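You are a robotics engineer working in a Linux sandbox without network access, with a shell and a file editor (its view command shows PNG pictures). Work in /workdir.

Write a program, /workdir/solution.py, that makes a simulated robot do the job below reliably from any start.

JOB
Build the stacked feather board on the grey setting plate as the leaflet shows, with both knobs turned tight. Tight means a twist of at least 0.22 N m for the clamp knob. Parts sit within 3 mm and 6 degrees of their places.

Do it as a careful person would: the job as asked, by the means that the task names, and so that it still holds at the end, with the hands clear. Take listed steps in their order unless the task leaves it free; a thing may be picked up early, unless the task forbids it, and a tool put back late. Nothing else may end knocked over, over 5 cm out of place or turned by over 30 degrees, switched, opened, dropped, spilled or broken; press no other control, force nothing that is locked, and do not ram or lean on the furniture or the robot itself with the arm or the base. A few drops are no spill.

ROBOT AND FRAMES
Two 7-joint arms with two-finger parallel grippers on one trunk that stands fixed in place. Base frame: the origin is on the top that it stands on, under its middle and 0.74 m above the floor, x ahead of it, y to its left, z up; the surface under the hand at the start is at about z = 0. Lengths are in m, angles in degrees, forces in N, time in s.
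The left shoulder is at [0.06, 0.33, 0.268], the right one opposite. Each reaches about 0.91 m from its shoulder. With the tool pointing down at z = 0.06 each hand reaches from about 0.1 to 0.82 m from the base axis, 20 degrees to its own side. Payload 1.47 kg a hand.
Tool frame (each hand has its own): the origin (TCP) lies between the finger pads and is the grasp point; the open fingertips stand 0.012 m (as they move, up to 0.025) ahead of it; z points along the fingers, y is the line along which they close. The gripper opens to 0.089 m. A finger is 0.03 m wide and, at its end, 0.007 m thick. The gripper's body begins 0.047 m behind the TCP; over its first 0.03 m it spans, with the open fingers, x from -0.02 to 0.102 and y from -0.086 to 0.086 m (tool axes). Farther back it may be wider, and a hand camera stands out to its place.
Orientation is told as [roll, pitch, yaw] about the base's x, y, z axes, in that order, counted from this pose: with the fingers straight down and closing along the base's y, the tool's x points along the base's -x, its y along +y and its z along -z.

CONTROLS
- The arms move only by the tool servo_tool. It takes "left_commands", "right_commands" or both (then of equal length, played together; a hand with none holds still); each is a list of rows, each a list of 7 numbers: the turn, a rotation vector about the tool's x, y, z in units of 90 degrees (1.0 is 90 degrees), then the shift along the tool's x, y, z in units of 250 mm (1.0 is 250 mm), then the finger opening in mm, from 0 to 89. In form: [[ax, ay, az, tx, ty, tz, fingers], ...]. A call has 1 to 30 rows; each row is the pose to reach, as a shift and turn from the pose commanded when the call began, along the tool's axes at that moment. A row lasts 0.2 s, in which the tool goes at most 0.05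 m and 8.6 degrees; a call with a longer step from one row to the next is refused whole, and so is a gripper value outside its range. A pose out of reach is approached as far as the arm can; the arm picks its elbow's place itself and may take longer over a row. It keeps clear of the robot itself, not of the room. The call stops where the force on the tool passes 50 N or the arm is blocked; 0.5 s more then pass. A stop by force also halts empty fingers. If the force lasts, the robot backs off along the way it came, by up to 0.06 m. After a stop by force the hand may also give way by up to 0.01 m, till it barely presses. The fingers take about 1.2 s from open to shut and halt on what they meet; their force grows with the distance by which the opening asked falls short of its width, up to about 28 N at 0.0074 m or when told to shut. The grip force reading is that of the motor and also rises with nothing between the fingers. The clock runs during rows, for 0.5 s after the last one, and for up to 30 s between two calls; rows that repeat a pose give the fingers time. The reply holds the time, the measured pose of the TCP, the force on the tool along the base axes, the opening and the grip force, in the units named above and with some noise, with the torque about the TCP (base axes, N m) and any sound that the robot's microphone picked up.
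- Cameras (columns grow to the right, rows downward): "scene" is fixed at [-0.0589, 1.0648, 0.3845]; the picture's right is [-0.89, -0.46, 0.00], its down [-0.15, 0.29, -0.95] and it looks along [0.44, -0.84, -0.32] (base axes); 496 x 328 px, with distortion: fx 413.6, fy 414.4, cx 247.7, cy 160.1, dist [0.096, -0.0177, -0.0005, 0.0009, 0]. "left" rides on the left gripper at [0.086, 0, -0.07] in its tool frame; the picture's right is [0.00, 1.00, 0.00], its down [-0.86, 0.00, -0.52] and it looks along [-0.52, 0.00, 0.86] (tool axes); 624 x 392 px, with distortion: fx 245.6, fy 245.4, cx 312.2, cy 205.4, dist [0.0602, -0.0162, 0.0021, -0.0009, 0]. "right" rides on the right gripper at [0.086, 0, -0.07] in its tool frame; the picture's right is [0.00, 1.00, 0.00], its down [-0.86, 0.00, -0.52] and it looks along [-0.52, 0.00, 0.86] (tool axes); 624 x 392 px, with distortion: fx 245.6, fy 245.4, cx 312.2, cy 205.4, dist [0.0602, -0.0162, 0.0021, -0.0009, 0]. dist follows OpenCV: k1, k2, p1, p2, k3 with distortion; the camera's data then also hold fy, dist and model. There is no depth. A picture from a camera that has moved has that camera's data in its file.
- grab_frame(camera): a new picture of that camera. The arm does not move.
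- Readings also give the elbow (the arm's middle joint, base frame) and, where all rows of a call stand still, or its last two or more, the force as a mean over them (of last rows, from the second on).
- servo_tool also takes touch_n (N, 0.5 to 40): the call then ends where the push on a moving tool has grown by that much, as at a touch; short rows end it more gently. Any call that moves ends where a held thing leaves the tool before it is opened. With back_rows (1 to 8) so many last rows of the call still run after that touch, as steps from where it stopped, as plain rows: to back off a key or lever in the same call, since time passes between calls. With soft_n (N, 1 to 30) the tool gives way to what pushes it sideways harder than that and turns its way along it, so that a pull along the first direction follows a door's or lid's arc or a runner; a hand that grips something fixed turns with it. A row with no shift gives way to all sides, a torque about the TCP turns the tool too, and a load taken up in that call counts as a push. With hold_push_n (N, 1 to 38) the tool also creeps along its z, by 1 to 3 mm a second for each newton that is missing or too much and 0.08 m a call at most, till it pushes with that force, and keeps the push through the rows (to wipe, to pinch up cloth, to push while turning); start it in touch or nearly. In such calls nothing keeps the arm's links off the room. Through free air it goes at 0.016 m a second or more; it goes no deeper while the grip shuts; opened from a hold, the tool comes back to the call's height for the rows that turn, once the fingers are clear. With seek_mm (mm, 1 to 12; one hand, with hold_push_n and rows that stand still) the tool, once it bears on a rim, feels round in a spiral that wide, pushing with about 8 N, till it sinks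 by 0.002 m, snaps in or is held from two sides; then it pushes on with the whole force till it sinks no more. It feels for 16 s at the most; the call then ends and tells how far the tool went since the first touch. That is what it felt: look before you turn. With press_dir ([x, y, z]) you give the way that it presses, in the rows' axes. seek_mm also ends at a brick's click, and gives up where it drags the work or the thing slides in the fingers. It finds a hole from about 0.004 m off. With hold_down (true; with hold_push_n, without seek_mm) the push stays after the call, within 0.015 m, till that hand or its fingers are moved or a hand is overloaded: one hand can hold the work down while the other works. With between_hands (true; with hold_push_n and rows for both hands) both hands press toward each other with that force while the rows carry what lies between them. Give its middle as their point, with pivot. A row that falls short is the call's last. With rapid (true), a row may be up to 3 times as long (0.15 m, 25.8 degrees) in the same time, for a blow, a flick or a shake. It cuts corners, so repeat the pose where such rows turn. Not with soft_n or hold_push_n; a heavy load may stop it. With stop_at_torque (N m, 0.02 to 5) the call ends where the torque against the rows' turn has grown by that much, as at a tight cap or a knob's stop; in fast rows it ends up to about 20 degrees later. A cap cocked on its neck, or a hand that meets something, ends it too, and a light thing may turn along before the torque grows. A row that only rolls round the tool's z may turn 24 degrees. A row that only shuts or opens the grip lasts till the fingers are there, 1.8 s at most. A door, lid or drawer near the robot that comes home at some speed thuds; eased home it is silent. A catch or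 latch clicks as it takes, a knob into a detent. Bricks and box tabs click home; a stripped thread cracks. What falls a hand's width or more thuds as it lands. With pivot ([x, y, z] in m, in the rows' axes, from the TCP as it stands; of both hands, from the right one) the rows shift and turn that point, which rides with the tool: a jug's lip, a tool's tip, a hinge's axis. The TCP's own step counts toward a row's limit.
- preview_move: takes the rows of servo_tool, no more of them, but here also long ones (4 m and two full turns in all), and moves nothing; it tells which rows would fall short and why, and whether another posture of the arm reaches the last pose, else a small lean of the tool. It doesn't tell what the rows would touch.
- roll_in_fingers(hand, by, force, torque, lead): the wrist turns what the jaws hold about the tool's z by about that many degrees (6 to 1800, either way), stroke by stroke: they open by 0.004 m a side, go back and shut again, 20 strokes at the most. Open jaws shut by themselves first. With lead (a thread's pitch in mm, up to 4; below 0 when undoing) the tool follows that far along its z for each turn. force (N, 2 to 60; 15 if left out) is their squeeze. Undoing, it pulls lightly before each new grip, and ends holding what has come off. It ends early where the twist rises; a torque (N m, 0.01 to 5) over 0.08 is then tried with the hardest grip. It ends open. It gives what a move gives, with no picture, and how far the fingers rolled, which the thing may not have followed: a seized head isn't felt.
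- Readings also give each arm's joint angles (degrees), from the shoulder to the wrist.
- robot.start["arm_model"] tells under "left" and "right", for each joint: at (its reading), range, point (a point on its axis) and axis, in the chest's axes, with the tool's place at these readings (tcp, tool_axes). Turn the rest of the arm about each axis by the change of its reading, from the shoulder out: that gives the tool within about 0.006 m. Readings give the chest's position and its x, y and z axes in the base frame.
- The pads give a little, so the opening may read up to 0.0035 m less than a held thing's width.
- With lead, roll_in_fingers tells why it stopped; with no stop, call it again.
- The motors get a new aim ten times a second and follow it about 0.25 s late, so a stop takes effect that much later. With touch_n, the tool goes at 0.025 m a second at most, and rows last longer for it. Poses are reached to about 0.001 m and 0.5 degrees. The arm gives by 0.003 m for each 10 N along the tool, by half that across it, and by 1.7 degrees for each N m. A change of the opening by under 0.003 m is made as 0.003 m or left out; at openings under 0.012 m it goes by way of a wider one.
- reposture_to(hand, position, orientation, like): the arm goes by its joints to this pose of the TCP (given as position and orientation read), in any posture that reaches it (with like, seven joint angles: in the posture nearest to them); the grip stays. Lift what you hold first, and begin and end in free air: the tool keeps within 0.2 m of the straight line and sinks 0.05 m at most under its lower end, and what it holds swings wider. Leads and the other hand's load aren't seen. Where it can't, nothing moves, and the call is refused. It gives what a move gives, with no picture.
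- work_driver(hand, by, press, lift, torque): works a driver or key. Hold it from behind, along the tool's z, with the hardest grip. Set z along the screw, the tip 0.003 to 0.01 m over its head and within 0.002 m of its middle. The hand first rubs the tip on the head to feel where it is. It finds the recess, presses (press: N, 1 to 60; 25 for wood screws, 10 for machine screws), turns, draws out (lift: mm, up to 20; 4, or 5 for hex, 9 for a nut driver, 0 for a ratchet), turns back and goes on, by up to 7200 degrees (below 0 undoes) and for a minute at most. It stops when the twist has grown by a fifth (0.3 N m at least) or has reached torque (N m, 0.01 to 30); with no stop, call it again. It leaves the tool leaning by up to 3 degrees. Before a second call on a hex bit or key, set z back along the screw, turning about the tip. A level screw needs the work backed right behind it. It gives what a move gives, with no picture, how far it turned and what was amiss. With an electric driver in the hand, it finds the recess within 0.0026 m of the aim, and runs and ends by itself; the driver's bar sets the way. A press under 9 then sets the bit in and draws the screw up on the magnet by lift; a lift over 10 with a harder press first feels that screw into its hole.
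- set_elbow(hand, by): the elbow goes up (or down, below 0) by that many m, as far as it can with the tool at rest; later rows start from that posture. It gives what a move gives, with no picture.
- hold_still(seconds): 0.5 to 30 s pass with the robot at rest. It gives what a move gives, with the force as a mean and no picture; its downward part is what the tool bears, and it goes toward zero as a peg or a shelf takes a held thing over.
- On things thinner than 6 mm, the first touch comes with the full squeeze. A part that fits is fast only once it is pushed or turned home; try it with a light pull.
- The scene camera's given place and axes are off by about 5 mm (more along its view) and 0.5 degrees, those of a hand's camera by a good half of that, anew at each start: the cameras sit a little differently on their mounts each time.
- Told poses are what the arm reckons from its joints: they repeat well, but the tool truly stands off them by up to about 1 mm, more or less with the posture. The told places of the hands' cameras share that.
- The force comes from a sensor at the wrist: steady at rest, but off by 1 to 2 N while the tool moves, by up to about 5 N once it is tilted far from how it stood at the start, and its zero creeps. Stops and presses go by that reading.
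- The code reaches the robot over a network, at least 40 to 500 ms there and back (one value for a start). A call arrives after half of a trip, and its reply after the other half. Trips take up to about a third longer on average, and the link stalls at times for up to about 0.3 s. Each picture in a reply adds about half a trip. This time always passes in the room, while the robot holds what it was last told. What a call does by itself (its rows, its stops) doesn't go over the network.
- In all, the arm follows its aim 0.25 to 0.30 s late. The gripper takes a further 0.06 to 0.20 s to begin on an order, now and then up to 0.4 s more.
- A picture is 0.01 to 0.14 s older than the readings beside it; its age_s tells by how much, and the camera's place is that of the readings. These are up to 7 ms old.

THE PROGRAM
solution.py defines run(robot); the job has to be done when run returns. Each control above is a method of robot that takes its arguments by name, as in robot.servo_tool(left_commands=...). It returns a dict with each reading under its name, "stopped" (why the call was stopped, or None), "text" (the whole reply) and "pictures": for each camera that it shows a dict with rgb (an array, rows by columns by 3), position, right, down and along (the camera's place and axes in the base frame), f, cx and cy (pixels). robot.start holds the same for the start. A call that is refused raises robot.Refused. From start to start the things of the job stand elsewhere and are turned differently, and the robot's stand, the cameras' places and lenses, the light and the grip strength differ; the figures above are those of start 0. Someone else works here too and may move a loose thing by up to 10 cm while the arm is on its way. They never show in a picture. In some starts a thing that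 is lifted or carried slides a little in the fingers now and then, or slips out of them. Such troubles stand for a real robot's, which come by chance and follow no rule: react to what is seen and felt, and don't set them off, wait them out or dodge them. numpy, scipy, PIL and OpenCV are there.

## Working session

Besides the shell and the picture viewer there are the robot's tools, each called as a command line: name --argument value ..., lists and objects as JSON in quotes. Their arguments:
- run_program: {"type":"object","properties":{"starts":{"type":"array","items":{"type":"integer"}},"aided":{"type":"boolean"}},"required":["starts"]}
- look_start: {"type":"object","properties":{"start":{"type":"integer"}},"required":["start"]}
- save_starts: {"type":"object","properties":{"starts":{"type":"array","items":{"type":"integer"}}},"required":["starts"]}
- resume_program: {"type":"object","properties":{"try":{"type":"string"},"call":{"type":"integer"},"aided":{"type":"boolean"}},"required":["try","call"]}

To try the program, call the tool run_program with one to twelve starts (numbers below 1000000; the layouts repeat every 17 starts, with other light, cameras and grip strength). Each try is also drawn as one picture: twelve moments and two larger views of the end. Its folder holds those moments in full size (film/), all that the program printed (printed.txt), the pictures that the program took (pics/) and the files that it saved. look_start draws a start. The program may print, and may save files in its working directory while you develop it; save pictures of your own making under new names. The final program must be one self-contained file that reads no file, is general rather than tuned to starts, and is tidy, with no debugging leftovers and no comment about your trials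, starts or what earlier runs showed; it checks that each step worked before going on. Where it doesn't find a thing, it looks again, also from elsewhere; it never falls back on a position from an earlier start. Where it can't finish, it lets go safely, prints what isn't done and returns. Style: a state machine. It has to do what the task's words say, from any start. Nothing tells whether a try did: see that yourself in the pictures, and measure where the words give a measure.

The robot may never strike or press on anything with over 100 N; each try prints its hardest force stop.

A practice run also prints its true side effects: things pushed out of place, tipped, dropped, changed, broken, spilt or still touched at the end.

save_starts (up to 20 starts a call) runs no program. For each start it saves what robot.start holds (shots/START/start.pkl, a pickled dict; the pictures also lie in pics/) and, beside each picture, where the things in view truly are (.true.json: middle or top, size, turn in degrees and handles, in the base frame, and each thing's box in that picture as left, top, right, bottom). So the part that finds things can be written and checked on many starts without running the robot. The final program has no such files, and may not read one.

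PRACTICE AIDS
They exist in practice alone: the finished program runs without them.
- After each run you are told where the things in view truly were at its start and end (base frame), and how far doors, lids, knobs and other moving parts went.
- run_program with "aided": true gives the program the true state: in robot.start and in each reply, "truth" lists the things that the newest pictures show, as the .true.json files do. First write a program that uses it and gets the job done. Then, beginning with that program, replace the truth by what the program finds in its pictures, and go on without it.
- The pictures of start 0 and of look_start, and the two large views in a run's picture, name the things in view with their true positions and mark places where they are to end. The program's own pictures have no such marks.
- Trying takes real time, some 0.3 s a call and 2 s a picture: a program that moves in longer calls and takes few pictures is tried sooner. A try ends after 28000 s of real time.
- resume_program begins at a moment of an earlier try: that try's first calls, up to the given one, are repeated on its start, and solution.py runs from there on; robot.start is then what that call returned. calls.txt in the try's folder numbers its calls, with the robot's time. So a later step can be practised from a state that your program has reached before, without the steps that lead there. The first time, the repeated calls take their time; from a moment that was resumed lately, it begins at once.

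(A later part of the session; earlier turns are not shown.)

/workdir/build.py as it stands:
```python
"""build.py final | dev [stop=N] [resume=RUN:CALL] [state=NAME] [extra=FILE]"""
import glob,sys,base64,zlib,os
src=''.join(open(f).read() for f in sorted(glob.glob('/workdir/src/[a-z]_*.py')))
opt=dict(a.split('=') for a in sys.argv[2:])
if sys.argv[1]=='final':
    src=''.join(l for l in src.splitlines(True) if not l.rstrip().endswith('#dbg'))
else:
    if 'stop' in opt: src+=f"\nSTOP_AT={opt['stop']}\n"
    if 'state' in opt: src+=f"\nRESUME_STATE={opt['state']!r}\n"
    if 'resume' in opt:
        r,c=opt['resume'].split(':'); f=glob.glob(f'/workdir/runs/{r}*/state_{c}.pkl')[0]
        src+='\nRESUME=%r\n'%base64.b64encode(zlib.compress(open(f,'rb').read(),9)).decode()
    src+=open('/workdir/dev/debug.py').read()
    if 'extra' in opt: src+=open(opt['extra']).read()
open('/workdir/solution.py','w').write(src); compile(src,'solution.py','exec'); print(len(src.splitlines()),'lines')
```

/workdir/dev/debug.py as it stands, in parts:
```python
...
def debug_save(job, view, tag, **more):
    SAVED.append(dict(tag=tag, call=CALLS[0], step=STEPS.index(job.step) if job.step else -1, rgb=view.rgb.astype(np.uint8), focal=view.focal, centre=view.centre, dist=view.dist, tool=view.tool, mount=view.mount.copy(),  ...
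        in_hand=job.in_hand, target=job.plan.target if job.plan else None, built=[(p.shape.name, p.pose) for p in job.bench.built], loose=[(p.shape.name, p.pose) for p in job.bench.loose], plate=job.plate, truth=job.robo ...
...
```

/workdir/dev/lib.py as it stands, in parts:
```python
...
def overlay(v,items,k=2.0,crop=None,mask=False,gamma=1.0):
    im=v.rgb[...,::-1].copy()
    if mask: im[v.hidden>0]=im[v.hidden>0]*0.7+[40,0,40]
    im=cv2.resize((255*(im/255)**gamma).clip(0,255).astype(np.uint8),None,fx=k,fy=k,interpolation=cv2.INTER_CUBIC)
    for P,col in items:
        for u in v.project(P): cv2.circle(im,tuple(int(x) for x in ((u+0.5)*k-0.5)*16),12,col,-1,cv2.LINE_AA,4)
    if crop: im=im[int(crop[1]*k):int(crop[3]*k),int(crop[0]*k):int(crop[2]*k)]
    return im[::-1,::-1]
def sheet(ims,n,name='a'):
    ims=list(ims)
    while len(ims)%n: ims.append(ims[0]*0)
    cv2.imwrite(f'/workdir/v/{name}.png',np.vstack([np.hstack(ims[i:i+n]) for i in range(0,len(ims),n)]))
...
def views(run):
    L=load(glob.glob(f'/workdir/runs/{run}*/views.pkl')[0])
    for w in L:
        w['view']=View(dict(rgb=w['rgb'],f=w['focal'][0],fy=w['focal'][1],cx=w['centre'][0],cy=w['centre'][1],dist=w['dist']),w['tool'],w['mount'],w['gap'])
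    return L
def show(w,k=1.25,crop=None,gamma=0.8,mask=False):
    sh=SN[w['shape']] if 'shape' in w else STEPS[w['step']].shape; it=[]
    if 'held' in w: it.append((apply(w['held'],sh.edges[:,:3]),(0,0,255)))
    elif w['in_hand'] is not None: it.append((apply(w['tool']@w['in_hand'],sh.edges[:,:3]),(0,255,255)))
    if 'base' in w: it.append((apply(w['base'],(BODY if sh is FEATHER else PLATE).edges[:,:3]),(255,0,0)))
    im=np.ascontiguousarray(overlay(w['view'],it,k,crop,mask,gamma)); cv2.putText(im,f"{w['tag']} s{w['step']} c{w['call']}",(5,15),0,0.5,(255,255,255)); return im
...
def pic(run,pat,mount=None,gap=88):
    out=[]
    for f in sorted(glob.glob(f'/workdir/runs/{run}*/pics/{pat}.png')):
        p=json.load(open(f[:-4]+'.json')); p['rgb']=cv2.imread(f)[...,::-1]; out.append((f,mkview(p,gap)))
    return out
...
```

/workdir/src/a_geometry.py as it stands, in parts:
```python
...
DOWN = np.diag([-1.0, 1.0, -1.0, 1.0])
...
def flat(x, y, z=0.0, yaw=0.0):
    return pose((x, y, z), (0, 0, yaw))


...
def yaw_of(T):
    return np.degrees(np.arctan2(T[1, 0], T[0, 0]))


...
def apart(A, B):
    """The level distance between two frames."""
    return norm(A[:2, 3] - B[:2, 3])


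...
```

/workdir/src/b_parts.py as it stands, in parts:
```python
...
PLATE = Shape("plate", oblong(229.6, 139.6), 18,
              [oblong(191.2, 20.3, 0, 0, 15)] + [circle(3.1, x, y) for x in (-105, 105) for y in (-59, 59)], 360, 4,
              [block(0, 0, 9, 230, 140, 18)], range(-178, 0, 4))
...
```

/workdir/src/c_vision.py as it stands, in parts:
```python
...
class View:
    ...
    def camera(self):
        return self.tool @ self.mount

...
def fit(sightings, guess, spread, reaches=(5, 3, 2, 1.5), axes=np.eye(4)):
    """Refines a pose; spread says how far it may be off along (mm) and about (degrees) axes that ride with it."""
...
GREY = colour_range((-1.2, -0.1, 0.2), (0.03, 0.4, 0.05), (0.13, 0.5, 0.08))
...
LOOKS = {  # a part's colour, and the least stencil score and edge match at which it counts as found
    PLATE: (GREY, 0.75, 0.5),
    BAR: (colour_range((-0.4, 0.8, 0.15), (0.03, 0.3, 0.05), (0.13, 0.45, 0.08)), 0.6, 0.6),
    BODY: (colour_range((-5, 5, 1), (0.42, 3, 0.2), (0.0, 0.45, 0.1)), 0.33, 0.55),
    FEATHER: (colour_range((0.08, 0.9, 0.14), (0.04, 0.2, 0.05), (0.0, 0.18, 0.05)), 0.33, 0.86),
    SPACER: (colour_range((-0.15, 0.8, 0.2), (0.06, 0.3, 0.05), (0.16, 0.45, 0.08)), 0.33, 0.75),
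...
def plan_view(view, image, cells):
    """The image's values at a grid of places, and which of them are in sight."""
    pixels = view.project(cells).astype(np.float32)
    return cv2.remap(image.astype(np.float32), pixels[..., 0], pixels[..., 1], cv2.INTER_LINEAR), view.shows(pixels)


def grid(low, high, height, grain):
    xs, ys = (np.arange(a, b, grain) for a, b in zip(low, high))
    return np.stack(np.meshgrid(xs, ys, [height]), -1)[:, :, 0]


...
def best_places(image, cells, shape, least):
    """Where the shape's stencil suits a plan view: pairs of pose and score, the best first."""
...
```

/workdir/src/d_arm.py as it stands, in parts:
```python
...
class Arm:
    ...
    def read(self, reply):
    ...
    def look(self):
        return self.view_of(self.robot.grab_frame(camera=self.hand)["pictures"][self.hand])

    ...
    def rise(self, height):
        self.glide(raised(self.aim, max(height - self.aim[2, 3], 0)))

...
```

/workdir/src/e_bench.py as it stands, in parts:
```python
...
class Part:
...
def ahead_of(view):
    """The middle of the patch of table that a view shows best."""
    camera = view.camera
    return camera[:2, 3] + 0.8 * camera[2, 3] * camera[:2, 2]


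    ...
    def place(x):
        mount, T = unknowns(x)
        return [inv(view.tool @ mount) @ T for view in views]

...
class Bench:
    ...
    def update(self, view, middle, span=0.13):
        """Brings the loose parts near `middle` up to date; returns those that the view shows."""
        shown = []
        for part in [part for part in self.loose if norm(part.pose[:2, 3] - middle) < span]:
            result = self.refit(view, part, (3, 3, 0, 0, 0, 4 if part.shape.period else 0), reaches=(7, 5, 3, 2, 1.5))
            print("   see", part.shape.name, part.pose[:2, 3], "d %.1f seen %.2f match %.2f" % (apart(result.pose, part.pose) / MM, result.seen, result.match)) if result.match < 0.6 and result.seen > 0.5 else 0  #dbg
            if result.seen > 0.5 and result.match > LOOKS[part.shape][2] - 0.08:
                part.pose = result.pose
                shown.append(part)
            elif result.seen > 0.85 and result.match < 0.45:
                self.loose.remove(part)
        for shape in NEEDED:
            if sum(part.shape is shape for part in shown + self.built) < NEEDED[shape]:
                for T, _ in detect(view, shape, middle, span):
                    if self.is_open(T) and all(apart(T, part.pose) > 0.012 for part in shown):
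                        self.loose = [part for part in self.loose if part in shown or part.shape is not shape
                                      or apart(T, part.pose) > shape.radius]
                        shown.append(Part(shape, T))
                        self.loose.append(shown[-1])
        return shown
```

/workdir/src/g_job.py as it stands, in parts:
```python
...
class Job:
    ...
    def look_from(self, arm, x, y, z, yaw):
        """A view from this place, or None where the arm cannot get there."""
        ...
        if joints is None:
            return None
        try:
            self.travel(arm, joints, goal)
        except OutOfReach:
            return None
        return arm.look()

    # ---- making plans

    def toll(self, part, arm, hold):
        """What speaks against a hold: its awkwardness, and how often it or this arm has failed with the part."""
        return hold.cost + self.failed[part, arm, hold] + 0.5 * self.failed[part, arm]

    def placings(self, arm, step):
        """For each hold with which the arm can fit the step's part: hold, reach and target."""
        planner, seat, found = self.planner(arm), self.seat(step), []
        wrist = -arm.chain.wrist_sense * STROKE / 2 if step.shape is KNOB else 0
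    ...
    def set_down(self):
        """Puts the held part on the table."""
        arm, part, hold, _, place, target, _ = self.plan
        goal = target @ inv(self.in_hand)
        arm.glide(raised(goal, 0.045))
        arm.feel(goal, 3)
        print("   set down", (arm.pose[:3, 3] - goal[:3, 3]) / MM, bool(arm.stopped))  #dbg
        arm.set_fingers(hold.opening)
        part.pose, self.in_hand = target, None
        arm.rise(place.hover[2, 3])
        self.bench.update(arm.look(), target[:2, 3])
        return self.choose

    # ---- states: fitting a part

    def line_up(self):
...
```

run_program --starts '[0,1,2,4,9,12]' --aided true

```text
start 0: the program ran to its end; ended at 1130 s after 632 calls; force stops 0; side effects: none; picture: runs/026_start0/film.png
truly, at the start (base frame, m): mitre bar middle [0.441, 0.225, 0.045], turned -91.0 degrees; feather board body middle [0.232, 0.51, 0.01], turned -99.0 degrees; feather middle [0.392, -0.022, 0.008], turned 152.0 degrees; feather middle [0.503, 0.154, 0.008], turned -108.0 degrees; feather middle [0.339, 0.053, 0.008], turned -179.0 degrees; feather middle [0.188, 0.163, 0.008], turned -107.0 degrees; feather board body middle [0.433, 0.463, 0.01], turned 103.0 degrees; feather middle [0.417, 0.066, 0.008], turned -73.0 degrees; feather middle [0.187, 0.038, 0.008], turned 179.0 degrees; feather middle [0.27, -0.006, 0.008], turned 37.0 degrees; feather middle [0.498, -0.102, 0.008], turned 166.0 degrees; spacer middle [0.224, 0.242, 0.014], turned -171.0 degrees; spacer middle [0.488, 0.292, 0.014], turned -143.0 degrees; clamp knob middle [0.324, -0.211, 0.013], turned 79.0 degrees; clamp knob middle [0.614, -0.189, 0.013], turned 53.0 degrees; feather board leaflet middle [0.644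, 0.22, 0.133], turned -90.0 degrees
truly, at the end (base frame, m): mitre bar middle [0.35, 0.22, 0.053], turned -90.0 degrees; feather board body middle [0.343, 0.219, 0.074], turned -90.0 degrees; feather middle [0.289, 0.251, 0.076], turned -91.0 degrees; feather middle [0.289, 0.283, 0.076], turned -91.0 degrees; feather middle [0.289, 0.187, 0.029], turned -91.0 degrees; feather middle [0.289, 0.155, 0.076], turned -91.0 degrees; feather middle [0.289, 0.283, 0.029], turned -91.0 degrees; feather board body middle [0.343, 0.219, 0.028], turned -90.0 degrees; feather middle [0.289, 0.187, 0.076], turned -91.0 degrees; feather middle [0.289, 0.251, 0.029], turned -92.0 degrees; feather middle [0.289, 0.219, 0.076], turned -91.0 degrees; feather middle [0.289, 0.155, 0.029], turned -91.0 degrees; feather middle [0.289, 0.219, 0.029], turned -91.0 degrees; spacer middle [0.35, 0.141, 0.051], turned 37.0 degrees; spacer middle [0.35, 0.297, 0.051], turned -142.0 degrees; clamp knob middle [0.35, 0.299, 0.096], turned 95.0 degrees

start 1: the program ran to its end; ended at 1118 s after 612 calls; force stops 0; side effects: none; picture: runs/026_start1/film.png
truly, at the start (base frame, m): mitre bar middle [0.463, 0.31, 0.045], turned -85.0 degrees; feather board body middle [0.219, 0.496, 0.01], turned 37.0 degrees; feather middle [0.522, -0.13, 0.008], turned 85.0 degrees; feather middle [0.211, 0.354, 0.008], turned -71.0 degrees; feather middle [0.343, 0.042, 0.008], turned 68.0 degrees; feather middle [0.473, -0.05, 0.008], turned 174.0 degrees; feather board body middle [0.415, 0.524, 0.01], turned -99.0 degrees; feather middle [0.317, -0.138, 0.008], turned 16.0 degrees; feather middle [0.482, 0.14, 0.008], turned 166.0 degrees; feather middle [0.207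, 0.106, 0.008], turned -24.0 degrees; feather middle [0.619, 0.044, 0.008], turned 129.0 degrees; feather middle [0.389, -0.078, 0.008], turned -178.0 degrees; spacer middle [0.446, 0.014, 0.014], turned 41.0 degrees; spacer middle [0.417, 0.078, 0.014], turned 53.0 degrees; clamp knob middle [0.161, 0.233, 0.013], turned -126.0 degrees; clamp knob middle [0.633, -0.033, 0.013], turned -12.0 degrees
truly, at the end (base frame, m): mitre bar middle [0.35, 0.271, 0.053], turned -90.0 degrees; feather board body middle [0.342, 0.271, 0.074], turned -90.0 degrees; feather middle [0.289, 0.271, 0.076], turned -92.0 degrees; feather middle [0.289, 0.207, 0.029], turned -91.0 degrees; feather middle [0.289, 0.303, 0.076], turned -91.0 degrees; feather middle [0.289, 0.303, 0.029], turned -91.0 degrees; feather middle [0.288, 0.271, 0.029], turned -91.0 degrees; feather board body middle [0.342, 0.271, 0.028], turned -90.0 degrees; feather middle [0.289, 0.335, 0.076], turned -91.0 degrees; feather middle [0.288, 0.239, 0.076], turned -91.0 degrees; feather middle [0.289, 0.239, 0.029], turned -91.0 degrees; feather middle [0.288, 0.207, 0.076], turned -92.0 degrees; feather middle [0.289, 0.335, 0.029], turned -91.0 degrees; spacer middle [0.35, 0.192, 0.051], turned 39.0 degrees; spacer middle [0.35, 0.349, 0.051], turned 82.0 degrees; clamp knob middle [0.349, 0.193, 0.096], turned 166.0 degrees

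start 2: the program ran to its end; ended at 1029 s after 549 calls; force stops 0; side effects: none; picture: runs/026_start2/film.png
truly, at the start (base frame, m): mitre bar middle [0.437, 0.291, 0.045], turned -98.0 degrees; feather board body middle [0.14, 0.506, 0.01], turned -137.0 degrees; feather middle [0.499, 0.304, 0.008], turned -15.0 degrees; feather middle [0.213, 0.204, 0.008], turned -1.0 degrees; feather middle [0.356, 0.139, 0.008], turned -177.0 degrees; feather middle [0.559, -0.009, 0.008], turned -59.0 degrees; feather middle [0.203, -0.09, 0.008], turned -37.0 degrees; feather board body middle [0.386, 0.674, 0.01], turned -87.0 degrees; feather middle [0.527, -0.076, 0.008], turned -96.0 degrees; feather middle [0.368, 0.221, 0.008], turned 95.0 degrees; feather middle [0.489, 0.132, 0.008], turned -62.0 degrees; feather middle [0.422, 0.06, 0.008], turned -43.0 degrees; spacer middle [0.333, 0.002, 0.014], turned 90.0 degrees; spacer middle [0.589, 0.12, 0.014], turned -65.0 degrees; clamp knob middle [0.279, 0.111, 0.013], turned 18.0 degrees; clamp knob middle [0.432, -0.023, 0.013], turned -87.0 degrees
truly, at the end (base frame, m): mitre bar middle [0.35, 0.37, 0.053], turned -90.0 degrees; feather board body middle [0.342, 0.37, 0.075], turned -90.0 degrees; feather middle [0.528, 0.266, 0.006], turned -67.0 degrees; feather middle [0.289, 0.433, 0.076], turned -90.0 degrees; feather middle [0.289, 0.433, 0.029], turned -91.0 degrees; feather middle [0.601, -0.048, 0.008], turned 58.0 degrees; feather middle [0.289, 0.338, 0.029], turned -91.0 degrees; feather board body middle [0.343, 0.37, 0.028], turned -90.0 degrees; feather middle [0.288, 0.401, 0.076], turned -90.0 degrees; feather middle [0.289, 0.369, 0.029], turned -90.0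 degrees; feather middle [0.29, 0.305, 0.029], turned -91.0 degrees; feather middle [0.289, 0.401, 0.029], turned -91.0 degrees; feather middle [0.385, 0.21, 0.008], turned 179.0 degrees; spacer middle [0.35, 0.448, 0.051], turned 149.0 degrees; spacer middle [0.351, 0.292, 0.051], turned -35.0 degrees; clamp knob middle [0.279, 0.111, 0.013], turned 18.0 degrees

start 4: the program ran to its end; ended at 1130 s after 624 calls; force stops 0; side effects: none; picture: runs/026_start4/film.png
truly, at the start (base frame, m): mitre bar middle [0.438, 0.093, 0.045], turned -88.0 degrees; feather board body middle [0.207, 0.284, 0.01], turned 89.0 degrees; feather middle [0.492, -0.025, 0.008], turned -2.0 degrees; feather middle [0.222, 0.057, 0.008], turned -162.0 degrees; feather middle [0.237, -0.124, 0.008], turned -57.0 degrees; feather middle [0.211, -0.205, 0.008], turned 53.0 degrees; feather board body middle [0.38, 0.385, 0.01], turned 67.0 degrees; feather middle [0.497, 0.087, 0.008], turned 171.0 degrees; feather middle [0.292, -0.36, 0.008], turned -10.0 degrees; feather middle [0.427, -0.349, 0.008], turned -103.0 degrees; feather middle [0.295, -0.216, 0.008], turned -126.0 degrees; feather middle [0.327, -0.114, 0.008], turned -107.0 degrees; spacer middle [0.545, -0.306, 0.014], turned -5.0 degrees; spacer middle [0.362, -0.221, 0.014], turned 114.0 degrees; clamp knob middle [0.461, -0.112, 0.013], turned 70.0 degrees; clamp knob middle [0.486, -0.233, 0.013], turned -30.0 degrees
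truly, at the end (base frame, m): mitre bar middle [0.35, 0.121, 0.053], turned -90.0 degrees; feather board body middle [0.342, 0.12, 0.074], turned -90.0 degrees; feather middle [0.288, 0.056, 0.029], turned -91.0 degrees; feather middle [0.288, 0.056, 0.076], turned -92.0 degrees; feather middle [0.288, 0.12, 0.029], turned -91.0 degrees; feather middle [0.288, 0.088, 0.029], turned -91.0 degrees; feather middle [0.289, 0.152, 0.076], turned -91.0 degrees; feather board body middle [0.342, 0.12, 0.028], turned -90.0 degrees; feather middle [0.288, 0.184, 0.076], turned -91.0 degrees; feather middle [0.288, 0.088, 0.076], turned -91.0 degrees; feather middle [0.288, 0.12, 0.076], turned -91.0 degrees; feather middle [0.288, 0.184, 0.029], turned -91.0 degrees; feather middle [0.288, 0.152, 0.029], turned -91.0 degrees; spacer middle [0.35, 0.042, 0.051], turned 55.0 degrees; spacer middle [0.35, 0.198, 0.051], turned 143.0 degrees; clamp knob middle [0.351, 0.199, 0.096], turned 66.0 degrees

start 9: the program ran to its end; ended at 1410 s after 828 calls; force stops 0; side effects: none; picture: runs/026_start9/film.png
truly, at the start (base frame, m): mitre bar middle [0.457, 0.625, 0.045], turned -104.0 degrees; feather board body middle [0.119, 0.697, 0.01], turned -7.0 degrees; feather middle [0.224, 0.442, 0.008], turned 38.0 degrees; feather middle [0.324, 0.223, 0.008], turned -24.0 degrees; feather middle [0.098, 0.422, 0.008], turned -44.0 degrees; feather middle [0.302, 0.373, 0.008], turned 17.0 degrees; feather middle [0.141, 0.257, 0.008], turned 157.0 degrees; feather board body middle [0.411, 0.842, 0.01], turned -86.0 degrees; feather middle [0.501, 0.322, 0.008], turned 21.0 degrees; feather middle [0.398, 0.196, 0.008], turned -173.0 degrees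; feather middle [0.407, 0.335, 0.008], turned 151.0 degrees; feather middle [0.241, 0.118, 0.008], turned 139.0 degrees; spacer middle [0.437, 0.418, 0.014], turned 41.0 degrees; spacer middle [0.492, 0.466, 0.014], turned -158.0 degrees; clamp knob middle [0.475, 0.219, 0.013], turned 9.0 degrees; clamp knob middle [0.586, 0.204, 0.013], turned 136.0 degrees
truly, at the end (base frame, m): mitre bar middle [0.35, 0.57, 0.053], turned -90.0 degrees; feather board body middle [0.343, 0.57, 0.075], turned -90.0 degrees; feather middle [0.29, 0.602, 0.076], turned -91.0 degrees; feather middle [0.289, 0.538, 0.029], turned -91.0 degrees; feather middle [0.385, 0.335, 0.006], turned 139.0 degrees; feather middle [0.288, 0.506, 0.029], turned -91.0 degrees; feather middle [0.29, 0.538, 0.076], turned -91.0 degrees; feather board body middle [0.343, 0.57, 0.028], turned -90.0 degrees; feather middle [0.289, 0.634, 0.076], turned -91.0 degrees; feather middle [0.289, 0.634, 0.029], turned -91.0 degrees; feather middle [0.289, 0.57, 0.029], turned -91.0 degrees; feather middle [0.289, 0.569, 0.076], turned -91.0 degrees; feather middle [0.289, 0.602, 0.029], turned -91.0 degrees; spacer middle [0.35, 0.647, 0.051], turned -128.0 degrees; clamp knob middle [0.475, 0.219, 0.013], turned 9.0 degrees; clamp knob middle [0.586, 0.204, 0.013], turned 136.0 degrees

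start 12: the program ran to its end; ended at 35 s after 16 calls; force stops 0; side effects: none; picture: runs/026_start12/film.png
truly, at the start (base frame, m): mitre bar middle [0.392, 0.234, 0.045], turned -87.0 degrees; feather board body middle [0.213, 0.482, 0.01], turned -124.0 degrees; feather middle [0.376, -0.024, 0.008], turned 151.0 degrees; feather middle [0.23, -0.07, 0.008], turned 122.0 degrees; feather board body middle [0.401, 0.504, 0.01], turned -102.0 degrees; feather middle [0.403, -0.132, 0.008], turned 57.0 degrees; feather middle [0.269, 0.053, 0.008], turned 138.0 degrees; feather middle [0.607, -0.053, 0.008], turned 103.0 degrees; feather middle [0.479, -0.063, 0.008], turned -153.0 degrees; feather middle [0.307, -0.14, 0.008], turned -139.0 degrees; spacer middle [0.178, 0.237, 0.014], turned -163.0 degrees; spacer middle [0.364, 0.045, 0.014], turned 46.0 degrees; clamp knob middle [0.455, 0.208, 0.013], turned -155.0 degrees; clamp knob middle [0.326, -0.213, 0.013], turned -47.0 degrees; feather board leaflet middle [0.594, 0.22, 0.133], turned -90.0 degrees; handle knob middle [0.28, -0.423, 0.076], turned -90.0 degrees
truly, at the end (base frame, m): mitre bar middle [0.392, 0.234, 0.045], turned -87.0 degrees; feather board body middle [0.213, 0.482, 0.01], turned -124.0 degrees; feather middle [0.074, 0.071, 0.008], turned 48.0 degrees; feather middle [0.376, -0.024, 0.008], turned 151.0 degrees; feather middle [0.125, -0.1, 0.008], turned -119.0 degrees; feather middle [0.23, -0.07, 0.008], turned 122.0 degrees; feather middle [0.179, -0.224, 0.008], turned 104.0 degrees; feather board body middle [0.401, 0.504, 0.01], turned -102.0 degrees; feather middle [0.403, -0.132, 0.008], turned 57.0 degrees; feather middle [0.269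, 0.053, 0.008], turned 138.0 degrees; feather middle [0.607, -0.053, 0.008], turned 103.0 degrees; feather middle [0.479, -0.063, 0.008], turned -153.0 degrees; feather middle [0.307, -0.14, 0.008], turned -139.0 degrees; spacer middle [0.178, 0.237, 0.014], turned -163.0 degrees; spacer middle [0.364, 0.045, 0.014], turned 46.0 degrees; clamp knob middle [0.455, 0.208, 0.013], turned -155.0 degrees
```

```bash
cd /workdir; grep -n -E "^[a-z_]+: |Not done|built|Error|No " runs/026*/log.txt | cut -c1-220 | sed 's/runs\/026_//; s/\/log.txt//'; tail -15 runs/026_start12/log.txt
```

```text
start0:21:approach: there is no room to take the feather this way
start0:72:approach: the right arm cannot go there (it found no way there; nothing moved)
start0:79:line_up: the spacer has slid in the fingers
start0:168:The feather board is built.
start1:27:take: the feather has been moved
start1:161:The feather board is built.
start12:1:seek_plate: the setting plate is not in sight
start12:2:Not done: mitre bar, body, feather, feather, feather, feather, feather, spacer, spacer, body, feather, feather, feather, feather, feather, knob, knob
start2:42:line_up: the feather has slid in the fingers
start2:44:set_down: the left hand was stopped (stopped in row 5 (left hand): the held thing left the tool; the commanded pose is now the measured one)
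start2:51:line_up: the feather has slid in the fingers
start2:57:approach: the feather is not where it was
start2:70:carry: the left arm was stopped (stopped (left hand): the held thing left the tool; the commanded pose is now the measured one)
start2:90:lower: the feather stops short of its seat
start2:92:carry: the left arm was stopped (stopped (left hand): the held thing left the tool; the commanded pose is now the measured one)
start2:165:No feather is to be found.
start2:166:Not done: feather, feather, feather, knob, knob
start4:80:carry: the right arm has no clear route
start4:169:The feather board is built.
start9:103:carry: the left arm cannot go there (it found no way there; nothing moved)
start9:122:take: the fingers met something beside the feather
start9:127:take: the fingers met something beside the feather
start9:132:take: the fingers met something beside the feather
start9:137:approach: the feather is not where it was
start9:143:approach: the feather is not where it was
start9:149:take: the fingers met something beside the feather
start9:154:take: the fingers met something beside the feather
start9:159:take: the fingers met something beside the feather
start9:164:take: the fingers met something beside the feather
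start9:169:take: the fingers met something beside the feather
start9:174:take: the fingers met something beside the feather
start9:178:approach: the feather is not where it was
start9:184:approach: the feather is not where it was
start9:190:approach: the feather is not where it was
start9:196:approach: the feather is not where it was
start9:202:approach: the feather is not where it was
start9:208:approach: the feather is not where it was
start9:214:approach: the feather is not where it was
start9:220:approach: the feather is not where it was
start9:226:approach: the feather is not where it was
start9:232:approach: the feather is not where it was
start9:238:approach: the feather is not where it was
start9:244:approach: the feather is not where it was
start9:250:approach: the feather is not where it was
start9:256:approach: the feather is not where it was
start9:262:approach: the feather is not where it was
start9:267:approach: the feather is not where it was
start9:272:take: the fingers met something beside the feather
start9:277:take: the fingers met something beside the feather
start9:282:take: the fingers met something beside the feather
start9:287:take: the fingers met something beside the feather
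start9:292:take: the fingers met something beside the feather
start9:297:take: the fingers met something beside the feather
start9:308:take: the fingers met something beside the feather
start9:313:take: the fingers met something beside the feather
start9:335:No feather is to be found.
start9:336:Not done: feather, knob, knob
seek_plate: the setting plate is not in sight
Not done: mitre bar, body, feather, feather, feather, feather, feather, spacer, spacer, body, feather, feather, feather, feather, feather, knob, knob
```

```bash
cd /workdir && sed -n 34,112p runs/026_start2/log.txt | sed 's/  */ /g; s/\[ /[/g' | cut -c1-200
```

```text
 base [-0.27 0.33 -0.33] 0.0 0.57 0.82 held [0.17 0.07] 0.84 0.79 slide [1.13 0.2 -1.44] 1.1 0.89
 enter (0, 0) [-0.08 -0.06 -4.1 ] [0.1 -0.1 -0.1] False
 check body [-0.27 -0.71] 0.1 0.65 0.99 check feather [-0.09 0.5 ] 0.1 0.68 0.99
[choose call 131 t 258]
 (0, 8.0) feather [572. -10.] left [35. 27. 0. 91. 0. 62. 36.] gap 37 lean 0 place strained
 close [0.03 0.38] -0.5 1.00 0.79
 gap 8.0 [0.03 -0.24 -0.26]
 base [0.11 0.07 -0.67] 0.0 0.60 0.78 held [2.07 0.38] 0.92 0.71 slide [4.83 0.42 -5.27] 3.2 0.77
line_up: the feather has slid in the fingers
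[recover call 144 t 285]
set_down: the left hand was stopped (stopped in row 5 (left hand): the held thing left the tool; the commanded pose is now the measured one)
[recover call 148 t 293]
[choose call 152 t 297]
 (0, 8.0) feather [479. 439.] left [-12. -6. 0. 134. 0. 52. 48.] gap 30 lean 0 place strained
 close [0.15 0.03] 0.2 1.00 0.76
 gap 8.0 [0.18 -0.2 0.04]
 base [-0.07 0.19 -0.22] 0.0 0.60 0.81 held [2.07 0.28] 0.92 0.71 slide [5.82 0.33 -7.65] 4.6 0.72
line_up: the feather has slid in the fingers
[recover call 166 t 324]
 set down [0.18 0.11 5.1 ] True
[choose call 174 t 340]
 (0, 8.0) feather [509. 312.] left [5. -3. 0. 130. 0. 53. 51.] gap 25 lean 0 place strained
 see feather [0.51 0.31] d 1.3 seen 1.00 match 0.18
approach: the feather is not where it was
[recover call 177 t 345]
[choose call 180 t 348]
 (0, 8.0) feather [479. 439.] left [-12. -6. 0. 134. 0. 52. 47.] gap 30 lean 0 place strained
 close [0.53 0.32] 0.2 1.00 0.76
 gap 8.0 [-0.04 -0.48 0.14]
 base [-0.15 0.07 -0.57] 0.0 0.60 0.82 held [0.62 -0.1 ] 0.87 0.80 slide [1.43 0.16 -0.66] 1.1 0.91
 enter (0, 0) [-0.43 0.08 -4. ] [0.3 0.5 -0.1] False
 check body [-0.07 -0.92] 0.2 0.70 0.97 check feather [0.03 0.02] 0.2 0.68 1.00
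[choose call 200 t 383]
 (0, 40.0) feather [435. 63.] left [38. -1. 0. 128. 0. 53. 56.] gap 26 lean 0 place strained
 close [0.52 0.87] 0.4 1.00 0.93
 gap 8.0 [0.14 -0.01 0.04]
carry: the left arm was stopped (stopped (left hand): the held thing left the tool; the commanded pose is now the measured one)
[recover call 211 t 403]
[choose call 215 t 406]
 (0, 40.0) feather [214. -87.] left [73. -0. 0. 127. 0. 53. 96.] gap 38 lean 0 place strained
 close [1.06 0.74] -0.0 1.00 0.92
 gap 8.0 [-0.21 -0.11 -0.26]
 base [-0.09 0.22 -0.36] -0.1 0.58 0.85 held [0.8 -0.01] 0.86 0.76 slide [1.67 0.18 -1.19] 0.9 0.91
 enter (0, 0) [0.08 -0.1 -4.41] [0.1 -0.1 0. ] False
 check body [-0.16 -0.93] 0.2 0.70 0.99 check feather [0.09 0.21] -0.1 0.68 0.99
[choose call 237 t 447]
 (0, 72.0) feather [526. 220.] left [16. 5. 0. 121. 0. 54. 89.] gap 5 lean 0 place strained
 close [0.4 0.2] 0.6 1.00 0.88
 gap 8.0 [0.07 -0.11 -0.16]
 base [0.12 0.02 -0.3 ] -0.2 0.52 0.84 held [1.57 0.32] 0.89 0.70 slide [0.47 0.2 2.57] 0.8 0.91
 enter (0, 0) [-0.03 -0.04 2.71] [1. -0.3 -3.6] True
 base [-0.33 0.14 -0.11] -0.4 0.54 0.84 held [0.05 -0.02] 0.89 0.70 slide [-0.97 -0.12 1.97] 1.8 0.90
 enter (0, 0) [-0.09 0.17 3.01] [0.1 0.1 0. ] True
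 base [-0.32 0.24 -0.54] -0.3 0.53 0.86 held [-0.17 -0.02] 0.89 0.71 slide [-1.03 -0.12 2.02] 1.8 0.93
 enter (0.7, 0) [0.02 -0.12 -3.05] [0.4 0.1 0.1] False
 lowered [0.31 -0.53 3.1 ] [0.2 0. 0.9] True
lower: the feather stops short of its seat
[recover call 262 t 493]
carry: the left arm was stopped (stopped (left hand): the held thing left the tool; the commanded pose is now the measured one)
[recover call 265 t 499]
[choose call 269 t 503]
 None feather [82. 183.] left [52. -37. -2. 161. 19. 91. -154.] gap 34 lean 40 
 close [-0.1 -0.16] -0.8 0.95 0.90
 gap 8.0 [-0.05 0.03 0.39]
 set down [0.09 0.32 0.2 ] False
[choose call 286 t 538]
 (0, 72.0) feather [480. 420.] left [-9. -7. 0. 134. 0. 52. 50.] gap 31 lean 0 place strained
 close [0.33 0.3 ] -0.1 1.00 0.83
 gap 8.0 [-0.38 0.26 0.54]
 base [-0.24 -0.28 -0.36] -1.0 0.54 0.87 held [0.16 -0.04] 0.86 0.78 slide [0.91 0.18 -0.68] 1.5 0.93
 enter (0, 0) [0.17 -0.67 -4.58] [0.3 0.2 0.1] False
 check body [-0.31 -2.03] -0.4 0.69 0.93 check feather [0.18 0.93] -0.2 0.65 1.00
[choose call 313 t 590]
 squared left 22.0 [-0.03 1.07 0.8 ]
 check body [0.12 -0.28] -0.0 0.61 1.00
[choose call 328 t 618]
 (0, -78.0) spacer [332. 1.] left [50. -4. 0. 131. 0. 52. 20.] gap 45 lean 0 
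 close [0.64 0.03] 0.0 1.00 1.00
 gap 27.2 [0.01 0.18 0.33]
```

```bash
cd /workdir && sed -n 98,145p runs/026_start9/log.txt | sed 's/  */ /g; s/\[ /[/g' | cut -c1-200; ls runs/026_start12/pics
```

```text
 see feather [0.36 0.38] d 1.6 seen 0.99 match 0.22
[choose call 330 t 625]
 None feather [111. 425.] left [-58. -34. 0. 159. -4. 95. -6.] gap 4 lean 40 
 close [0.01 0.17] -0.7 1.00 0.95
 gap 11.6 [-0.35 0.09 -0.11]
carry: the left arm cannot go there (it found no way there; nothing moved)
[recover call 341 t 641]
 set down [-0.16 -0.14 0.1 ] False
 see feather [0.11 0.42] d 4.2 seen 0.84 match 0.20
[choose call 349 t 653]
 None feather [129. 250.] left [34. -45. -49. 162. 0. 92. -136.] gap 11 lean 50 
 close [0.13 0.34] 0.3 1.00 0.99
 gap 8.1 [0.2 0.49 -0.31]
 set down [0.53 0.13 15.8 ] True
 see feather [0.36 0.38] d 2.8 seen 1.00 match 0.37
[choose call 367 t 689]
 None feather [103. 433.] left [-63. -45. 0. 162. -2. 90. -5.] gap 23 lean 28 
 close [-0.03 0.12] -0.4 1.00 0.84
 gap 16.5 [-0.35 0.14 -0.01]
 set down [0.07 -0.13 15.9 ] True
 see feather [0.36 0.38] d 2.9 seen 1.00 match 0.51
[choose call 384 t 719]
 (1, 8.0) feather [360. 380.] left [-5. -27. 0. 152. 0. 54. 115.] gap 27 lean 0 
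 close [-0.03 0.02] -0.6 1.00 0.49
take: the fingers met something beside the feather
[recover call 392 t 731]
[choose call 395 t 733]
 (1, 8.0) feather [362. 377.] left [-4. -26. 0. 152. 0. 54. 114.] gap 28 lean 0 
 close [0.53 -0.42] -0.8 1.00 0.42
take: the fingers met something beside the feather
[recover call 403 t 744]
[choose call 406 t 746]
 (1, 8.0) feather [362. 377.] left [-4. -26. 0. 152. 0. 54. 114.] gap 28 lean 0 
 close [0.47 -0.19] -0.3 1.00 0.55
take: the fingers met something beside the feather
[recover call 414 t 757]
[choose call 417 t 760]
 None feather [361. 377.] left [-4. -27. 0. 152. 0. 54. -66.] gap 36 lean 0 
 see feather [0.36 0.38] d 5.7 seen 1.00 match 0.48
approach: the feather is not where it was
[recover call 420 t 767]
[choose call 423 t 769]
[choose call 425 t 772]
 (1, 8.0) feather [354. 380.] left [-5. -28. 0. 153. 0. 55. 114.] gap 26 lean 0 
 see feather [0.35 0.38] d 3.2 seen 1.00 match 0.38
approach: the feather is not where it was
[recover call 428 t 778]
[choose call 431 t 781]
000_left.json
000_left.png
000_right.json
000_right.png
000_scene.json
000_scene.png
005_left.json
005_left.png
008_left.json
008_left.png
011_left.json
011_left.png
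016_right.json
016_right.png
021_left.json
021_left.png
```

```bash
cd /workdir/dev && cat > x2.py <<'E'
from lib import *
L=views('026_start2')
sel=[w for w in L if w['tag']=='recover' or (w['tag']=='lineup' and w['call'] in range(140,167))]
print([(w['tag'],w['call']) for w in sel])
sheet([show(w,0.8) for w in sel][:9],3)
for w in L:
    if w['tag'] in('recover','search') : print(w['tag'],w['call'],[(t['name'][:7],np.round(t['centre'],3).tolist(),round(t['yaw'])) for t in w['truth'] if t['name']=='feather' and (abs(t['centre'][2]-0.008)>0.0005 and abs(t['centre'][2]-0.029)>0.001 and abs(t['centre'][2]-0.076)>0.001)])
print([t for t in L[-1]['truth'] if t['name']=='feather'][:2])
E
OMP_NUM_THREADS=1 python x2.py | cut -c1-600; sed -n 140,148p ../runs/026_start2/calls.txt | cut -c1-200
```

```text
[('lineup', 144), ('recover', 145), ('recover', 149), ('lineup', 166), ('recover', 167), ('recover', 178), ('recover', 212), ('recover', 263), ('recover', 266)]
recover 145 [('feather', [0.289, 0.369, 0.055], -90)]
recover 149 []
recover 167 [('feather', [0.289, 0.369, 0.054], -90)]
recover 178 []
recover 212 []
recover 263 [('feather', [0.288, 0.306, 0.031], -91)]
recover 266 [('feather', [0.528, 0.266, 0.006], -67)]
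search 515 [('feather', [0.528, 0.266, 0.006], -67)]
search 517 [('feather', [0.528, 0.266, 0.006], -67)]
search 519 [('feather', [0.528, 0.266, 0.006], -67)]
search 521 [('feather', [0.528, 0.266, 0.006], -67)]
search 523 [('feather', [0.528, 0.266, 0.006], -67)]
search 525 [('feather', [0.528, 0.266, 0.006], -67)]
search 527 [('feather', [0.528, 0.266, 0.006], -67)]
search 529 [('feather', [0.528, 0.266, 0.006], -67)]
search 531 [('feather', [0.528, 0.266, 0.006], -67)]
search 533 [('feather', [0.528, 0.266, 0.006], -67)]
search 535 [('feather', [0.528, 0.266, 0.006], -67)]
search 538 [('feather', [0.528, 0.266, 0.006], -67)]
search 540 [('feather', [0.528, 0.266, 0.006], -67)]
search 543 [('feather', [0.528, 0.266, 0.006], -67)]
search 545 [('feather', [0.528, 0.266, 0.006], -67)]
search 547 [('feather', [0.528, 0.266, 0.006], -67)]
search 549 [('feather', [0.528, 0.266, 0.006], -67)]
[{'name': 'feather', 'centre': [0.528, 0.266, 0.006], 'size': [0.032, 0.049, 0.016], 'yaw': -67.0, 'tilt': 90, 'foot_top_z': [-0.02, 0.032]}, {'name': 'feather', 'centre': [0.289, 0.433, 0.076], 'size': [0.032, 0.049, 0.016], 'yaw': -90.0, 'tilt': 0, 'foot_top_z': [0.068, 0.084]}]
140 274.1 s servo_tool
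141 276.6 s servo_tool
142 279.5 s reposture_to
143 285.2 s servo_tool
144 285.5 s grab_frame
145 286.1 s grab_frame
146 288.1 s servo_tool
147 291.2 s reposture_to
148 293.1 s servo_tool
```

View /workdir/v/a.png

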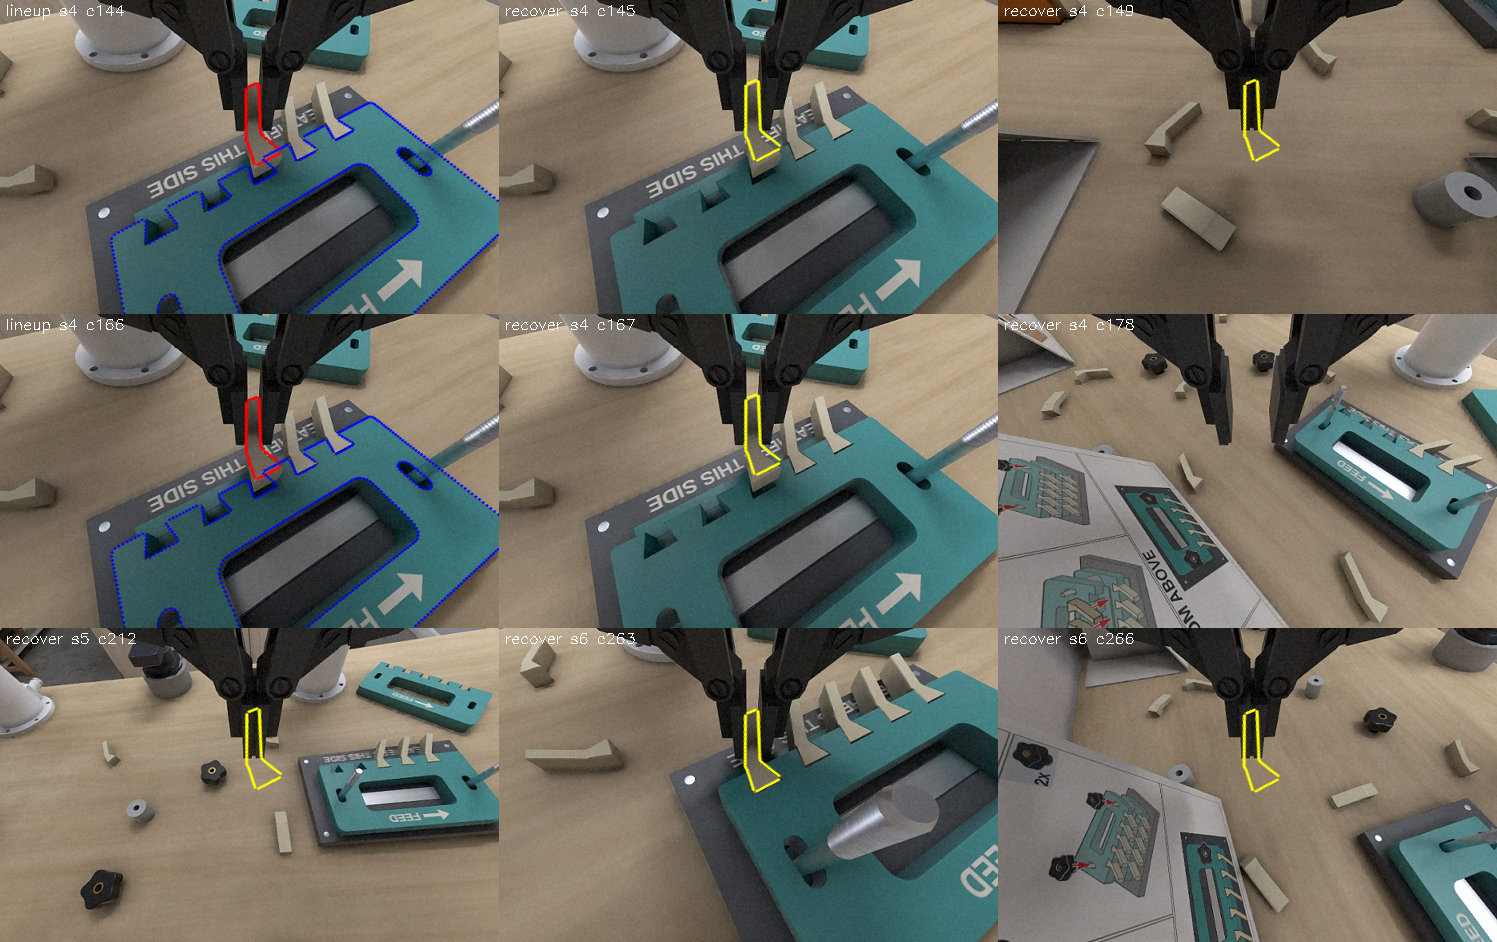

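```bash
cd /workdir/dev && sed -n 90,99p ../runs/026_start9/log.txt | sed 's/  */ /g' | cut -c1-200; cat > x2.py <<'E'
from lib import *
L=views('026_start9')
ims=[]
for f,v in pic('026_start9','*_left'):
    pass
sel=[w for w in L if 305<w['call']<392]
print([(w['tag'],w['call']) for w in sel])
ims=[show(w,0.8) for w in sel if w['tag'] in('close','recover')][:5]
ps=pic('026_start12','005_left')
v=ps[0][1]; ims.append(overlay(v,[],0.8))
for f,v in pic('026_start12','0[012][1568]_*')[:5]:
    colour,least,lm=LOOKS[PLATE]; m=ahead_of(v); cells=grid(m-0.3-PLATE.radius,m+0.3+PLATE.radius,PLATE.height,PLATE.grain)
    image,vis=plan_view(v,colour(*np.moveaxis(v.tint,-1,0)),cells)
    for g,sc in best_places(image*vis,cells,PLATE,0.4)[:2]:
        r=fit([(v,PLATE.edges)],g,(3,3,0,0,0,5)); print(f[-12:],g[:2,3],yaw_of(g),sc,r.seen,r.match)
sheet(ims,3)
for w in L:
    if 305<w['call']<392: print(w['tag'],w['call'],[(np.round(t['centre'],3).tolist(),round(t['yaw']),t['tilt']) for t in w['truth'] if t['name']=='feather' and 0.3<t['centre'][0]<0.42 and t['centre'][1]<0.45])
for w in views('026_start2'):
    if w['tag']=='recover': print(w['call'],[(np.round(t['centre'],3).tolist(),round(t['yaw']),t['tilt']) for t in w['truth'] if t['name']=='feather' and t['tilt']])
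E
OMP_NUM_THREADS=1 python x2.py | cut -c1-400
```

```text
 base [-0.05 -0.06 -0.35] 0.1 0.58 0.81 held [0.26 0.17] 0.81 0.76 slide [ 0.94 0.21 -0.84] 0.7 0.84
 enter (0, 0) [ 0.11 -0.03 -4.1 ] [0.1 0.1 0. ] False
 check body [-0.08 0.23] 0.0 0.62 0.94 check feather [-0.11 0.86] 0.9 0.66 0.86
[choose call 312 t 592]
 None feather [ 77. 212.] left [ 88. -31. -0. 157. 0. 94. 0.] gap 17 lean 40 
 close [-0.65 -0.03] -0.2 1.00 0.90
 gap 8.1 [ 0.3 0.15 -0.31]
 set down [-0.43 -0.13 -0. ] False
 see feather [0.36 0.38] d 1.6 seen 0.99 match 0.22
[choose call 330 t 625]
[('check', 312), ('approach', 316), ('close', 320), ('approach', 333), ('close', 337), ('recover', 342), ('approach', 353), ('close', 357), ('approach', 371), ('close', 375), ('approach', 387), ('close', 391)]
005_left.png [0.284 0.22 ] -90.0 0.93554145 1.0 0.48429319371727747
008_left.png [0.284 0.218] -90.0 0.77806216 0.7774869109947644 0.8114478114478114
008_left.png [0.368 0.71 ] -2.0 0.5468022 0.9528795811518325 0.21153846153846154
011_left.png [0.286 0.219] -90.0 0.5739594 0.6544502617801047 0.88
011_left.png [0.286 0.223] -90.0 0.5739594 0.6544502617801047 0.884
021_left.png [-0.058  0.723] -34.00000000000001 0.5412998 0.8481675392670157 0.17592592592592593
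021_left.png [0.422 1.015] -110.0 0.4945615 0.8219895287958116 0.01592356687898089
check 312 []
approach 316 []
close 320 []
approach 333 []
close 337 []
recover 342 []
approach 353 []
close 357 []
approach 371 [([0.348, 0.376, 0.019], 15, 29)]
close 375 [([0.348, 0.376, 0.019], 15, 29)]
approach 387 [([0.366, 0.367, 0.024], 58, 0), ([0.344, 0.381, 0.008], -6, 0), ([0.365, 0.367, 0.008], -30, 0)]
close 391 [([0.366, 0.367, 0.024], 58, 0), ([0.344, 0.381, 0.008], -6, 0), ([0.365, 0.367, 0.008], -30, 0)]
145 [([0.289, 0.369, 0.055], -90, 5)]
149 [([0.601, -0.048, 0.008], 58, 90)]
167 [([0.601, -0.048, 0.008], 58, 90), ([0.289, 0.369, 0.054], -90, 5)]
178 [([0.601, -0.048, 0.008], 58, 90)]
212 [([0.601, -0.048, 0.008], 58, 90), ([0.385, 0.21, 0.008], 179, 90)]
263 [([0.288, 0.306, 0.031], -91, 3), ([0.601, -0.048, 0.008], 58, 90), ([0.385, 0.21, 0.008], 179, 90)]
266 [([0.528, 0.266, 0.006], -67, 90), ([0.601, -0.048, 0.008], 58, 90), ([0.385, 0.21, 0.008], 179, 90)]
```

View /workdir/v/a.png

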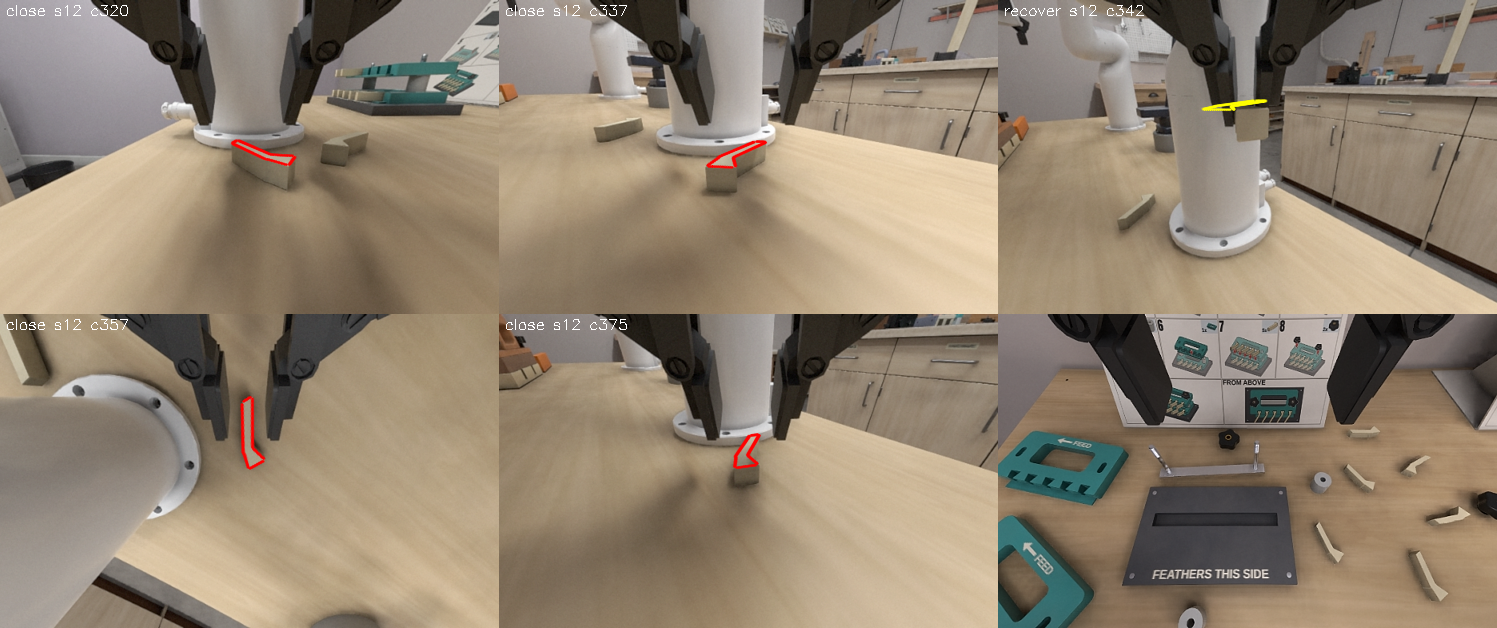

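```bash
cd /workdir && python - <<'E'
p='src/c_vision.py'; s=open(p).read()
s=s.replace("PLATE: (GREY, 0.75, 0.5),","PLATE: (GREY, 0.7, 0.3),")
open(p,'w').write(s)
p='src/g_job.py'; s=open(p).read()
s=s.replace('''        arm.rise(place.hover[2, 3])
        self.bench.update(arm.look(), target[:2, 3])
        return self.choose
''','''        arm.rise(place.hover[2, 3])
        view = self.look_at(target[:2, 3], arm) or arm.look()
        debug_save(self, view, "down", held=part.pose, shape=part.shape.name)  #dbg
        self.bench.update(view, target[:2, 3])
        return self.choose
''')
s=s.replace('''    # ---- making plans
''','''    def look_at(self, place, arm, turns=(0, 40, -40, 90, -90, 180), height=0.13):
        """A view of a place on the table from the first side that the arm can get to, or None."""
        for turn in turns:
            stand = flat(*place, height, yaw_of(arm.aim @ DOWN) + turn) @ flat(-0.02, 0)
            if view := self.look_from(arm, *stand[:3, 3], yaw_of(stand)):
                return view
        return None

    # ---- making plans
''')
open(p,'w').write(s)
p='src/e_bench.py'; s=open(p).read()
s=s.replace('''            elif result.seen > 0.85 and result.match < 0.45:
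''','''            elif result.seen > 0.85 and result.match < 0.45 and apart(view.camera, part.pose) < view.camera[2, 3]:
''')
open(p,'w').write(s)
E
python build.py dev
```

```text
1604 lines
```

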